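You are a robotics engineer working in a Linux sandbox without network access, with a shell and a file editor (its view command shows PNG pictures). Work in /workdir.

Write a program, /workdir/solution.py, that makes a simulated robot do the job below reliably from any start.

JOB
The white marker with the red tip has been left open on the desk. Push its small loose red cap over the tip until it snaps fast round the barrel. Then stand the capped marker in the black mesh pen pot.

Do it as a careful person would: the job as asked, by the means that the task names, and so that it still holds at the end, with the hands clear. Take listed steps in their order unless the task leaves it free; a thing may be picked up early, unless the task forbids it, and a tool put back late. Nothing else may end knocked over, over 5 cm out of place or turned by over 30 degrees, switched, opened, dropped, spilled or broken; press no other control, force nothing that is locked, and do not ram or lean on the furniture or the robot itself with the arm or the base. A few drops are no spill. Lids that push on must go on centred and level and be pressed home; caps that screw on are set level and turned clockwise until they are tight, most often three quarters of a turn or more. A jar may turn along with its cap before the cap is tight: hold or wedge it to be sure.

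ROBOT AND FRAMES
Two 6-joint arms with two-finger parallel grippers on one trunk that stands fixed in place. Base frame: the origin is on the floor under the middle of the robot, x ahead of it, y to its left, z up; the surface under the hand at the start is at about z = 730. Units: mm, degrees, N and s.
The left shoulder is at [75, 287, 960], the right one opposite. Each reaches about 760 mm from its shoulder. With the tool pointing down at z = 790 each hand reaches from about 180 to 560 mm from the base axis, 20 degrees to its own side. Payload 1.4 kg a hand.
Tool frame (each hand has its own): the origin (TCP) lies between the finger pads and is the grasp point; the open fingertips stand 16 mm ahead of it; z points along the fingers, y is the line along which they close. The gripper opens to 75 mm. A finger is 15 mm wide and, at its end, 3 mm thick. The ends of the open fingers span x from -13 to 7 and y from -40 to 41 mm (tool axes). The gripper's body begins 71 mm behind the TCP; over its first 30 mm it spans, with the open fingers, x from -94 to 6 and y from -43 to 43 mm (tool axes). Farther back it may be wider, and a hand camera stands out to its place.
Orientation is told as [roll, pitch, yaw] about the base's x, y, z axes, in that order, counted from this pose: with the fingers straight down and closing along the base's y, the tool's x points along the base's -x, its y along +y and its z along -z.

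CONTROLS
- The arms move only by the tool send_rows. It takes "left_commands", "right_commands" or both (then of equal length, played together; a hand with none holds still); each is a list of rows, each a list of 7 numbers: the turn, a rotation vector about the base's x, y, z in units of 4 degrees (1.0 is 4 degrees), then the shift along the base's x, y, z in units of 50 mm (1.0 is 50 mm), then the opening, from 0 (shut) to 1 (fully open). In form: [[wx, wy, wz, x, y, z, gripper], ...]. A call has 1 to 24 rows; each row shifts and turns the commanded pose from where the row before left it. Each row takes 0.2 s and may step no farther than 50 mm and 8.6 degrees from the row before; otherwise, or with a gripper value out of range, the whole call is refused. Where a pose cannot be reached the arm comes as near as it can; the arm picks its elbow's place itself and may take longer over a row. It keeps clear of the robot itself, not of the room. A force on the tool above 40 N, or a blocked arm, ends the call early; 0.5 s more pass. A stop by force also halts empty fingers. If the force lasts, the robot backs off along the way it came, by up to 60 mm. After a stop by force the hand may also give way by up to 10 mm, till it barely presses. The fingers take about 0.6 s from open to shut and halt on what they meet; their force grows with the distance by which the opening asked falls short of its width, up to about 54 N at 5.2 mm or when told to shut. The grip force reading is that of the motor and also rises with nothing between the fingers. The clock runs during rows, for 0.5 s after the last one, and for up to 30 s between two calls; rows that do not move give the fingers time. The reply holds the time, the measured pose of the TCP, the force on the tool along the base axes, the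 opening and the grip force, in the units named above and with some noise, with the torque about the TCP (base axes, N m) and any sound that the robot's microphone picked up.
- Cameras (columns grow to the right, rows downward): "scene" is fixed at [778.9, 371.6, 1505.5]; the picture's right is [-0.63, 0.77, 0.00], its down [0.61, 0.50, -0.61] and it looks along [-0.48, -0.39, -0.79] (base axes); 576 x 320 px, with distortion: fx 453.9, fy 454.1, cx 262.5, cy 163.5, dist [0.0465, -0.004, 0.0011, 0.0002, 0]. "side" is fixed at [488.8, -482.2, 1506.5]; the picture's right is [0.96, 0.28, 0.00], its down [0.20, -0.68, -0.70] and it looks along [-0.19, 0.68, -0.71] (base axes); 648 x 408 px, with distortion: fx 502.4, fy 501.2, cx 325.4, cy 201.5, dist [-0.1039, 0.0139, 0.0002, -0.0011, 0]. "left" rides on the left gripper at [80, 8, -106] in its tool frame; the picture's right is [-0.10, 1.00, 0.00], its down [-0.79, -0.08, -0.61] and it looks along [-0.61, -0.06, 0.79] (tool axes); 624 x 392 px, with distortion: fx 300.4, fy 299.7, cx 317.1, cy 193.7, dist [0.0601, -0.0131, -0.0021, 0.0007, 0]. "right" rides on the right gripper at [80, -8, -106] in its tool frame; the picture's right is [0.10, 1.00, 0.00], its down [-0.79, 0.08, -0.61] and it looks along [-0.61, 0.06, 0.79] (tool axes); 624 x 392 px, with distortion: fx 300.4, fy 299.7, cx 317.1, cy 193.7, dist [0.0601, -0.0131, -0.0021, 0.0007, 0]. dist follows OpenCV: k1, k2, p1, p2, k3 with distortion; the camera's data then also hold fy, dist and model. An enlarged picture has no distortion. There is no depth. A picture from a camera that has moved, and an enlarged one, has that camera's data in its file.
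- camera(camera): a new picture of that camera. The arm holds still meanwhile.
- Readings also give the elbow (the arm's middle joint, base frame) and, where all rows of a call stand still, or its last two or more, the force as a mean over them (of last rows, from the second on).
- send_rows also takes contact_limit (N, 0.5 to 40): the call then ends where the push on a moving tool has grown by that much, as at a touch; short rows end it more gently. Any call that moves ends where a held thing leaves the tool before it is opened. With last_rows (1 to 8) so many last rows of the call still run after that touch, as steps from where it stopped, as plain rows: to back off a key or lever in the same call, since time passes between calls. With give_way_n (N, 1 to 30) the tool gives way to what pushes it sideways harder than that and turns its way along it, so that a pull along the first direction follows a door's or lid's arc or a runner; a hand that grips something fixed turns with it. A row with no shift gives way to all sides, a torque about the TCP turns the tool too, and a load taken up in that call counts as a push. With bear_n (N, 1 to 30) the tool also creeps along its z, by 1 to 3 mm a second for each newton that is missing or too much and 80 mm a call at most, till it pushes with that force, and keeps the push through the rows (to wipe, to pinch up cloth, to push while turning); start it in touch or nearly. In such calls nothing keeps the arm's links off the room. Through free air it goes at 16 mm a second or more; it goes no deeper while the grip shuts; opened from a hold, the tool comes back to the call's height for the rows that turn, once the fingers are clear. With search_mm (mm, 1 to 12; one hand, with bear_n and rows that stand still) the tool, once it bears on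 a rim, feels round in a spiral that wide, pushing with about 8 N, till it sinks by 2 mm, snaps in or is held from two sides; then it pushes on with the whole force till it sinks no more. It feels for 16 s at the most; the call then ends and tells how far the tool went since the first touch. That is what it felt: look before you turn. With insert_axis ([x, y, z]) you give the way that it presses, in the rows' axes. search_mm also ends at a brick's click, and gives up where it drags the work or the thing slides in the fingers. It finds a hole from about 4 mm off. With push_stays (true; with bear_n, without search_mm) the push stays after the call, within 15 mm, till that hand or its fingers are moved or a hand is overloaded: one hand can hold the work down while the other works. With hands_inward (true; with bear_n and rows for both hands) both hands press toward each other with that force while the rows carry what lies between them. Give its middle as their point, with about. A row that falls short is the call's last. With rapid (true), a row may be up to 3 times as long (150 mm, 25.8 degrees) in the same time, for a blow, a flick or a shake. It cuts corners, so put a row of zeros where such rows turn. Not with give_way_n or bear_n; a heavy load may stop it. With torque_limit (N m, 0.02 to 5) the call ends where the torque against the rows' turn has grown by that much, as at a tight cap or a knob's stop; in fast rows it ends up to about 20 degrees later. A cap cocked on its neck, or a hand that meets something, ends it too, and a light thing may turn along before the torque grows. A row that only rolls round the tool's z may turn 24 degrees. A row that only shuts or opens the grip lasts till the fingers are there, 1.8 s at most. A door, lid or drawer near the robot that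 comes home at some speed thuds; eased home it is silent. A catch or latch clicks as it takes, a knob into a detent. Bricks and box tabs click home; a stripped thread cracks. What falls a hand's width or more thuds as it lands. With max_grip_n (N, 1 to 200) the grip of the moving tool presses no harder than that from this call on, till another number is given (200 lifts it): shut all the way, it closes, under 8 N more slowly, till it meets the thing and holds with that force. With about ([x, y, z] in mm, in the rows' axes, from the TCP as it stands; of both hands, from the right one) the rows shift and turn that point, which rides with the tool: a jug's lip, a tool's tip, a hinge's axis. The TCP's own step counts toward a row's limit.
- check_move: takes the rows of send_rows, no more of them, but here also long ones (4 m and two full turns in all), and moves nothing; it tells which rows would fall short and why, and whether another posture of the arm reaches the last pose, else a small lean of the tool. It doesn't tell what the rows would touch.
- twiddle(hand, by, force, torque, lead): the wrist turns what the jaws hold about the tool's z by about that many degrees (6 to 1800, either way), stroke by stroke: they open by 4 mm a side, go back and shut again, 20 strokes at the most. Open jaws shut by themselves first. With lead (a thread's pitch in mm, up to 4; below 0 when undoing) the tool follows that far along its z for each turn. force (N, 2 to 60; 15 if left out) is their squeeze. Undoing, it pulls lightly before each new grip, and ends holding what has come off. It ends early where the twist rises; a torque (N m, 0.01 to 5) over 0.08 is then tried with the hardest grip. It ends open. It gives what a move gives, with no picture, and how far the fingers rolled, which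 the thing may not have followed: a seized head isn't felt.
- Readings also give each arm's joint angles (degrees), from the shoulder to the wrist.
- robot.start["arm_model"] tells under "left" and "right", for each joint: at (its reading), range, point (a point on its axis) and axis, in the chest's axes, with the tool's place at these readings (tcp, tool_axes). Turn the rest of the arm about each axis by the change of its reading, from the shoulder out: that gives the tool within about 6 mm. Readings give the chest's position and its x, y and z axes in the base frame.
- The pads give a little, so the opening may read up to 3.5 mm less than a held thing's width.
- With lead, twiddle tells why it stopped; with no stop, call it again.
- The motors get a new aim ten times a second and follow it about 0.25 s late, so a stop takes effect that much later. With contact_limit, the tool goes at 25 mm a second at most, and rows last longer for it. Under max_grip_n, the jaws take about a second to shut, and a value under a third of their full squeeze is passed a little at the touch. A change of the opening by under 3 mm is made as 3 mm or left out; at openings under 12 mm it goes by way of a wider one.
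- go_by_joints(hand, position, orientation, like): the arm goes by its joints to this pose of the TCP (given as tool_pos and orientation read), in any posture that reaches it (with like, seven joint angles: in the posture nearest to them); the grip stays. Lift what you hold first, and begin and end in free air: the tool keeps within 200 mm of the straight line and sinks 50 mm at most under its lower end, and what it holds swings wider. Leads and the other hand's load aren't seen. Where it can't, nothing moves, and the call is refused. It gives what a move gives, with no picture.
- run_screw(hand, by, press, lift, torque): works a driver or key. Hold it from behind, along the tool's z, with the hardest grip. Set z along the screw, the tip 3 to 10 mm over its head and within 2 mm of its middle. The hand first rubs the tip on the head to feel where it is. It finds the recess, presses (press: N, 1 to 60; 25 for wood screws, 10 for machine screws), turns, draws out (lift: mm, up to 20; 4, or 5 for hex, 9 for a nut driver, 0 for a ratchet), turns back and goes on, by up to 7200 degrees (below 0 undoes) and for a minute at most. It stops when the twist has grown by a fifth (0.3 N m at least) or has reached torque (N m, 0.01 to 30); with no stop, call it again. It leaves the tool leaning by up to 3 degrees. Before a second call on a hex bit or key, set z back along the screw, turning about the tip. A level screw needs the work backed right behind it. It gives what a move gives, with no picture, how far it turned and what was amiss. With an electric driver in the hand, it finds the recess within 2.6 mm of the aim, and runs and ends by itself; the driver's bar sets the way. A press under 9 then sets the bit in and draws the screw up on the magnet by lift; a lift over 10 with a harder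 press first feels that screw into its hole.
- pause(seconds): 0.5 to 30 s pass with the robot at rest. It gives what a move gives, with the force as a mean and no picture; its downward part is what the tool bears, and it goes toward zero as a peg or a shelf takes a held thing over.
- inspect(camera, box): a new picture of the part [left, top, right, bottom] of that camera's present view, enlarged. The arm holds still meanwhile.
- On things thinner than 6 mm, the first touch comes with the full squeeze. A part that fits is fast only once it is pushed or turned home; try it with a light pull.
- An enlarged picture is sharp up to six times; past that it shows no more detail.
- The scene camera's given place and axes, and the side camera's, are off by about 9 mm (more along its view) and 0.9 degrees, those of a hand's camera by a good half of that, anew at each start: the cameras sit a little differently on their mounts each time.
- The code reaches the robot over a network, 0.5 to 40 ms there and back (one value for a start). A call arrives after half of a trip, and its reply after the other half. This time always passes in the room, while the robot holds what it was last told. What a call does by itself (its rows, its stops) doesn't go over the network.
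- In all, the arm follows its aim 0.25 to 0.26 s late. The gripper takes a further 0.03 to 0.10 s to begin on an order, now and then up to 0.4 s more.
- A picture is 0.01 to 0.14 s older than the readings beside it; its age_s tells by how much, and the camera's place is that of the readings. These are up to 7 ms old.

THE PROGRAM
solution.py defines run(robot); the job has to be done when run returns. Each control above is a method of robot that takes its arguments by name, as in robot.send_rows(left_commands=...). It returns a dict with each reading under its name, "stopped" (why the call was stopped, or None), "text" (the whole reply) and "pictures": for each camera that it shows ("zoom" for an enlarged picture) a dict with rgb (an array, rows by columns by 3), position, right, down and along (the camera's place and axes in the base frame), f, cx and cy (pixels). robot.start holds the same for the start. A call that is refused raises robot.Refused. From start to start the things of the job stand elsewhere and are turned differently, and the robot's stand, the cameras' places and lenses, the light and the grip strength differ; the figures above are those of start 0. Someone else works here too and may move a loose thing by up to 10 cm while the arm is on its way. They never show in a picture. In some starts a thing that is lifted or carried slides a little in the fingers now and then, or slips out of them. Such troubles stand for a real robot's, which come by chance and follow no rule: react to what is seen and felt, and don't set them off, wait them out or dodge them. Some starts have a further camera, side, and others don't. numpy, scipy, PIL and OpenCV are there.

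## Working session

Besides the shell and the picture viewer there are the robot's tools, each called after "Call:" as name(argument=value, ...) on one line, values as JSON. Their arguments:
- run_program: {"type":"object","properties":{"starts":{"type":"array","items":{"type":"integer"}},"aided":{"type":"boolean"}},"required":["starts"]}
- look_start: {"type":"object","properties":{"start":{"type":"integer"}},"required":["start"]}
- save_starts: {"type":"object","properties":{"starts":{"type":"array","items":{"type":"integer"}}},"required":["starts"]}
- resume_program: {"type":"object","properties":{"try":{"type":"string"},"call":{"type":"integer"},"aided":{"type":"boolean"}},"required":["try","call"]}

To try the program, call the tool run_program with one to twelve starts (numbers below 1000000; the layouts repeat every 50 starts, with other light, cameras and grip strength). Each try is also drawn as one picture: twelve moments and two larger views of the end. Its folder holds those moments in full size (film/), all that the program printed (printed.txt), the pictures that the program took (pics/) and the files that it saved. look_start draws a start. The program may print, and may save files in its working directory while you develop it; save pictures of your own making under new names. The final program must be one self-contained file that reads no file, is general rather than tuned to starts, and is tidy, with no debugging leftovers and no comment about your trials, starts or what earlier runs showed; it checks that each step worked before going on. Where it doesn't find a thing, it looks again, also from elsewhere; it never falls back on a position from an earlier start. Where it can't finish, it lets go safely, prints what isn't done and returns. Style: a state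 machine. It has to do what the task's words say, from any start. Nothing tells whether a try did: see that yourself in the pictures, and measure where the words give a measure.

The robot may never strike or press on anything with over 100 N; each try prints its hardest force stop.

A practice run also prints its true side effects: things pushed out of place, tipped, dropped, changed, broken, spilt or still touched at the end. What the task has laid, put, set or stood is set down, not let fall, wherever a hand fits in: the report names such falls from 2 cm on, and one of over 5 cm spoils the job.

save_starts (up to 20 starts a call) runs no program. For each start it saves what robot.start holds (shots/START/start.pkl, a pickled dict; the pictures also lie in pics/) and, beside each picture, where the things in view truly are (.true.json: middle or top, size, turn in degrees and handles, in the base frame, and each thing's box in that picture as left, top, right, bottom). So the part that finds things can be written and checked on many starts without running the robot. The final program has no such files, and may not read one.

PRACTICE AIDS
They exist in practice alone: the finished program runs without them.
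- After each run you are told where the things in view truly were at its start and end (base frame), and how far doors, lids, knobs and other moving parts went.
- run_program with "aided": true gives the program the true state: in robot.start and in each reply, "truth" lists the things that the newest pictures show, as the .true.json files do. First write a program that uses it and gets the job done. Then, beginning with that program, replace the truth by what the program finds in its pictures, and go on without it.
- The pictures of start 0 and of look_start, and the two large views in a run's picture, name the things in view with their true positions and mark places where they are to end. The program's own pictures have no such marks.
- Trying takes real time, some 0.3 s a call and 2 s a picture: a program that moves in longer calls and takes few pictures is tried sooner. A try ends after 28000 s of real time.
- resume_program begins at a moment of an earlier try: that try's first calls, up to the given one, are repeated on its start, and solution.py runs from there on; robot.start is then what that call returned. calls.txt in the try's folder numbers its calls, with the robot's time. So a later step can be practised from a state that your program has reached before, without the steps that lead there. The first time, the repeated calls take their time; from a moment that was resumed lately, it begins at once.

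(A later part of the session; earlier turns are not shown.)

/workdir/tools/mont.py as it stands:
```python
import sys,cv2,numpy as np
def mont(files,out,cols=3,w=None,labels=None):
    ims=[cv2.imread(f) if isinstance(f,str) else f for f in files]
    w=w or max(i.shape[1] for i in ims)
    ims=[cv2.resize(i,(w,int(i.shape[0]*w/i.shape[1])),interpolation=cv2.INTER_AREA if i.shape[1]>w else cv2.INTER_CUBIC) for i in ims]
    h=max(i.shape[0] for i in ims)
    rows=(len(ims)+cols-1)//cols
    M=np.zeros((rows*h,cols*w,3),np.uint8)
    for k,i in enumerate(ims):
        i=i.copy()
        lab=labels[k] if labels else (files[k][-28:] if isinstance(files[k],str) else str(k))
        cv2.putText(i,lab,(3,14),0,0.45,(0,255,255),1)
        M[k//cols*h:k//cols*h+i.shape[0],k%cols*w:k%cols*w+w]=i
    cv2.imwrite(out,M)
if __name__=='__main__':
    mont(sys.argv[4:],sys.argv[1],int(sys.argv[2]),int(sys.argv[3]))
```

Call:
run_program(starts=[0], aided=true)

```text
start 0: the program ran to its end; ended at 142 s after 116 calls; force stops 0; side effects: none; picture: runs/014_start0/film.png
truly, at the start (base frame, mm): marker middle [317.0, 29.0, 739.0], turned -90.0 degrees; pen pot middle [565.0, 198.0, 779.0], turned -112.0 degrees; marker cap middle [400.0, -132.0, 750.0], turned -90.0 degrees; ink pad lid middle [310.0, 290.0, 742.0], turned to -0.0 degrees (shut 0.0, open 170.0); ink pad middle [314.0, 290.0, 735.0], turned -90.0 degrees; dial middle [500.0, -70.0, 778.0], turned to 0.0 degrees (shut 0.0, open 355.0); kitchen timer middle [500.0, -70.0, 747.0], turned -90.0 degrees; headphones middle [350.0, -370.0, 767.0], turned -70.0 degrees; pencil middle [530.0, -250.0, 734.0], turned -80.0 degrees; eraser middle [510.0, -330.0, 736.0], turned -65.0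 degrees
truly, at the end (base frame, mm): marker middle [570.0, 200.0, 797.0], turned 73.0 degrees; pen pot middle [565.0, 198.0, 779.0], turned -112.0 degrees; marker cap middle [571.0, 199.0, 849.0], turned -59.0 degrees; rubber stamp middle [700.0, 230.0, 769.0], turned 0.0 degrees; dial middle [500.0, -70.0, 778.0], turned to 0.0 degrees (shut 0.0, open 355.0); ink pad lid middle [310.0, 290.0, 742.0], turned to -0.0 degrees (shut 0.0, open 170.0); ink pad middle [314.0, 290.0, 735.0], turned -90.0 degrees; kitchen timer middle [500.0, -70.0, 747.0], turned -90.0 degrees; stapler arm middle [711.0, -10.0, 771.0], turned to -0.0 degrees (shut 0.0, open 9.0); letter tray middle [680.0, 430.0, 762.0], turned -90.0 degrees; stapler middle [710.0, -10.0, 746.0], turned -10.0 degrees; pencil middle [530.0, -250.0, 734.0], turned -80.0 degrees; eraser middle [510.0, -330.0, 736.0], turned -65.0 degrees; desk bell middle [290.0, 510.0, 761.0], turned -90.0 degrees; headphones middle [350.0, -370.0, 767.0], turned -70.0 degrees; hole punch lever middle [730.0, -191.0, 788.0], turned to -0.0 degrees (shut 0.0, open 16.0)
truly, parts that move: ink pad lid turns from 0 (shut) to 170 (open) degrees: -0 at the start, -0 to -0 on the way, -0 at the end; dial turns from 0 (shut) to 355 (open) degrees: 0 at the start, 0 to 0 on the way, 0 at the end; hole punch lever turns from 0 (shut) to 16 (open) degrees: -0 at the start, -0 to -0 on the way, -0 at the end; stapler arm turns from 0 (shut) to 9 (open) degrees: -0 at the start, -0 to -0 on the way, -0 at the end
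```

```bash
cd /workdir && d=$(ls -d runs/* | tail -1); sed -n '/line_up/,$p' $d/log.txt; tail -1 $d/calls.txt; python3 tools/mont.py viz/m.png 4 440 $(ls $d/v*.jpg | tail -15) $d/film/11*
```

```text
== line_up
meeting 0.8 [362.   8. 880.] (array([-0.22, -0.84,  0.5 ]), array([25., 43., 80., 70., 60., 92.]), array([ 30.,  10., 145., -30.,  71.,  80.]), 49)
joint [-1.6  5.8 74.3] 3.4 0.93 1.0 load [ 9.3 -0.1 27.2] [-0.321  0.003 -0.947]
bring 44 [ 0.1  0.  43.6] [-0.2 -1.5  3.4] [-0.1 -1.1  0.9]
  single [ 1.4  0.2 44.2] 0.8 0.99 0.93 own 0.88 [16.5  0.4  8.9]
joint [-0.1  0.1 44.9] 0.8 0.93 0.93 load [ 9.4 -0.1 27.1] [-0.341 -0.003 -0.94 ]
bring 37 [ 0.3 -0.6 36.7] [-0.6  0.1 -1.9] [-0.1  0.1  0.8]
  single [ 0.5 -0.7 36. ] 0.3 0.98 0.9 own 0.88 [16.5  0.4  8.9]
joint [-0.3 -0.7 36.6] 0.6 0.92 0.9 load [ 9.4 -0.  27.4] [-0.35  -0.004 -0.937]
== slide_on
bring 25 [-0.5  0.5 26.8] [-1.5 -2.7  1.2] [-1.1 -1.  -0.3]
bring 12 [ 0.1 -0.  12.8] [-2.3 -2.4  2.5] [-0.4  0.4  0.8]
bring 0 [0.6 0.4 1.3] [-2.  -4.3  2.4] [0.  0.7 1.1]
== press_home
ramp 6 [ 0.2  0.7 -1.9] moved [array([-0.1, -0.4,  2.2]), array([-0.6,  0.1, -1. ])] [0.7, 0.3] F [-4.9, 7.6] 
TEXT ['heard: snap']
ramp 9 [-0.1  0.3 -4.2] moved [array([ 0. , -0.2,  3.5]), array([-0.8,  0. , -1.9])] [0.8, 0.3] F [-8.2, 10.2] snap
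ramp 0.0 [ 0.8  0.6 -0.3] moved [array([ 0.9, -0.4,  0.1]), array([ 1. ,  0. , -1.5])] [0.1, 0.2] F [-0.1, 0.4] snap
ramp -3.0 [1.7 0.  2.5] moved [array([ 1.3,  0.6, -2.5]), array([ 2.2,  0.3, -1.3])] [0.2, 0.4] F [3.0, -1.7] snap
ramp 0.0 [ 0.6  0.5 -0.6] moved [array([ 0.5, -0.3, -0. ]), array([ 0.3,  0.1, -2. ])] [0.2, 0.2] F [-0.1, 1.3] snap
== let_go_cap
sight capped marker 0.97 0.38 moved [-1.  -0.7 -1.7] 1.3 in tool [15.9  0.1 10.1] [ 1.    0.   -0.01]
== turn_round
laying 1.0 [ 0.87  0.5  -0.  ]
laid [ 1.4 -2.7  4.3] [-2.2  0.4  2.6]
== take_capped
grip 1.0 [-0.87 -0.5   0.  ] -10
sight capped marker 0.96 0.91 moved [ 3.1 -6.8 -2.1] 2.0 in tool [  1.6 -10.1 134. ] [-0.99  0.02 -0.14]
sight capped marker 0.82 0.87 moved [0.1 0.9 0.6] 1.0 in tool [10.9  4.  80. ] [-0.99 -0.01 -0.15]
sight capped marker 1.0 0.55 moved [ 0.6  2.3 -4.1] 3.8 in tool [16.2  1.9 36.7] [-0.97  0.   -0.24]
sight capped marker 0.99 0.56 moved [-0.5 -1.3  0.4] 0.5 in tool [25.6 -1.1 14.1] [-0.99 -0.01 -0.17]
gap 18.6 54.1 miss [ 1.9 -1.2  0.9] 0.8 F [1.42 0.78 2.7 ]
sight capped marker 0.99 0.56 moved [-1.2  0.1  0.7] 0.6 in tool [25.9  0.9 12.9] [-0.99 -0.01 -0.15]
== carry_to_pot
standing 0.88 [ 11.  33. 133. -62.  90.   0.] [ 0.09 -0.02  1.  ]
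pot right 0.55 [565. 192. 730.] 0.74 [563. 196. 730.] [0.04 0.01 1.  ]
sight capped marker 0.99 0.87 moved [-0.9  0.2 -0.6] 1.3 in tool [26.8  1.1 11.7] [-0.99 -0.01 -0.13]
over 0.91 1.0 0.76 rear [-15.4  10.5 122.1] axis [ 0.1  -0.04  0.99] [ 0.11 -0.03  0.99]
over 0.8 0.94 0.57 rear [ -3.2   3.3 114.9] axis [ 0.09 -0.06  0.99] [ 0.1  -0.03  0.99]
== lower
over 0.73 0.11 0.35 rear [18.9 -7.3 68.3] axis [ 0.06 -0.08  1.  ] [ 0.09 -0.03  1.  ]
over 0.72 0.27 0.4 rear [20.5 -4.  18.6] axis [ 0.08 -0.08  0.99] [ 0.1  -0.03  0.99]
low [ 0.5 -0.8  5. ] [-0.8 -0.1  2.3]
low [ 0.1 -0.5  2.1] [0.7 0.6 2.5]
low [ 0.2 -0.8 -1.7] [-1.6  0.1  2.9]
low [ 1.2 -0.9 -1.6] [-0.3  0.1  3.2]
low [ 2.7 -1.1 -1.5] [ 1.1 -0.6  1.5]
over 0.64 0.24 0.57 rear [27.3 -0.7 16.8] axis [ 0.06 -0.11  0.99] [ 0.07 -0.03  1.  ]
116 142.2 s camera
```

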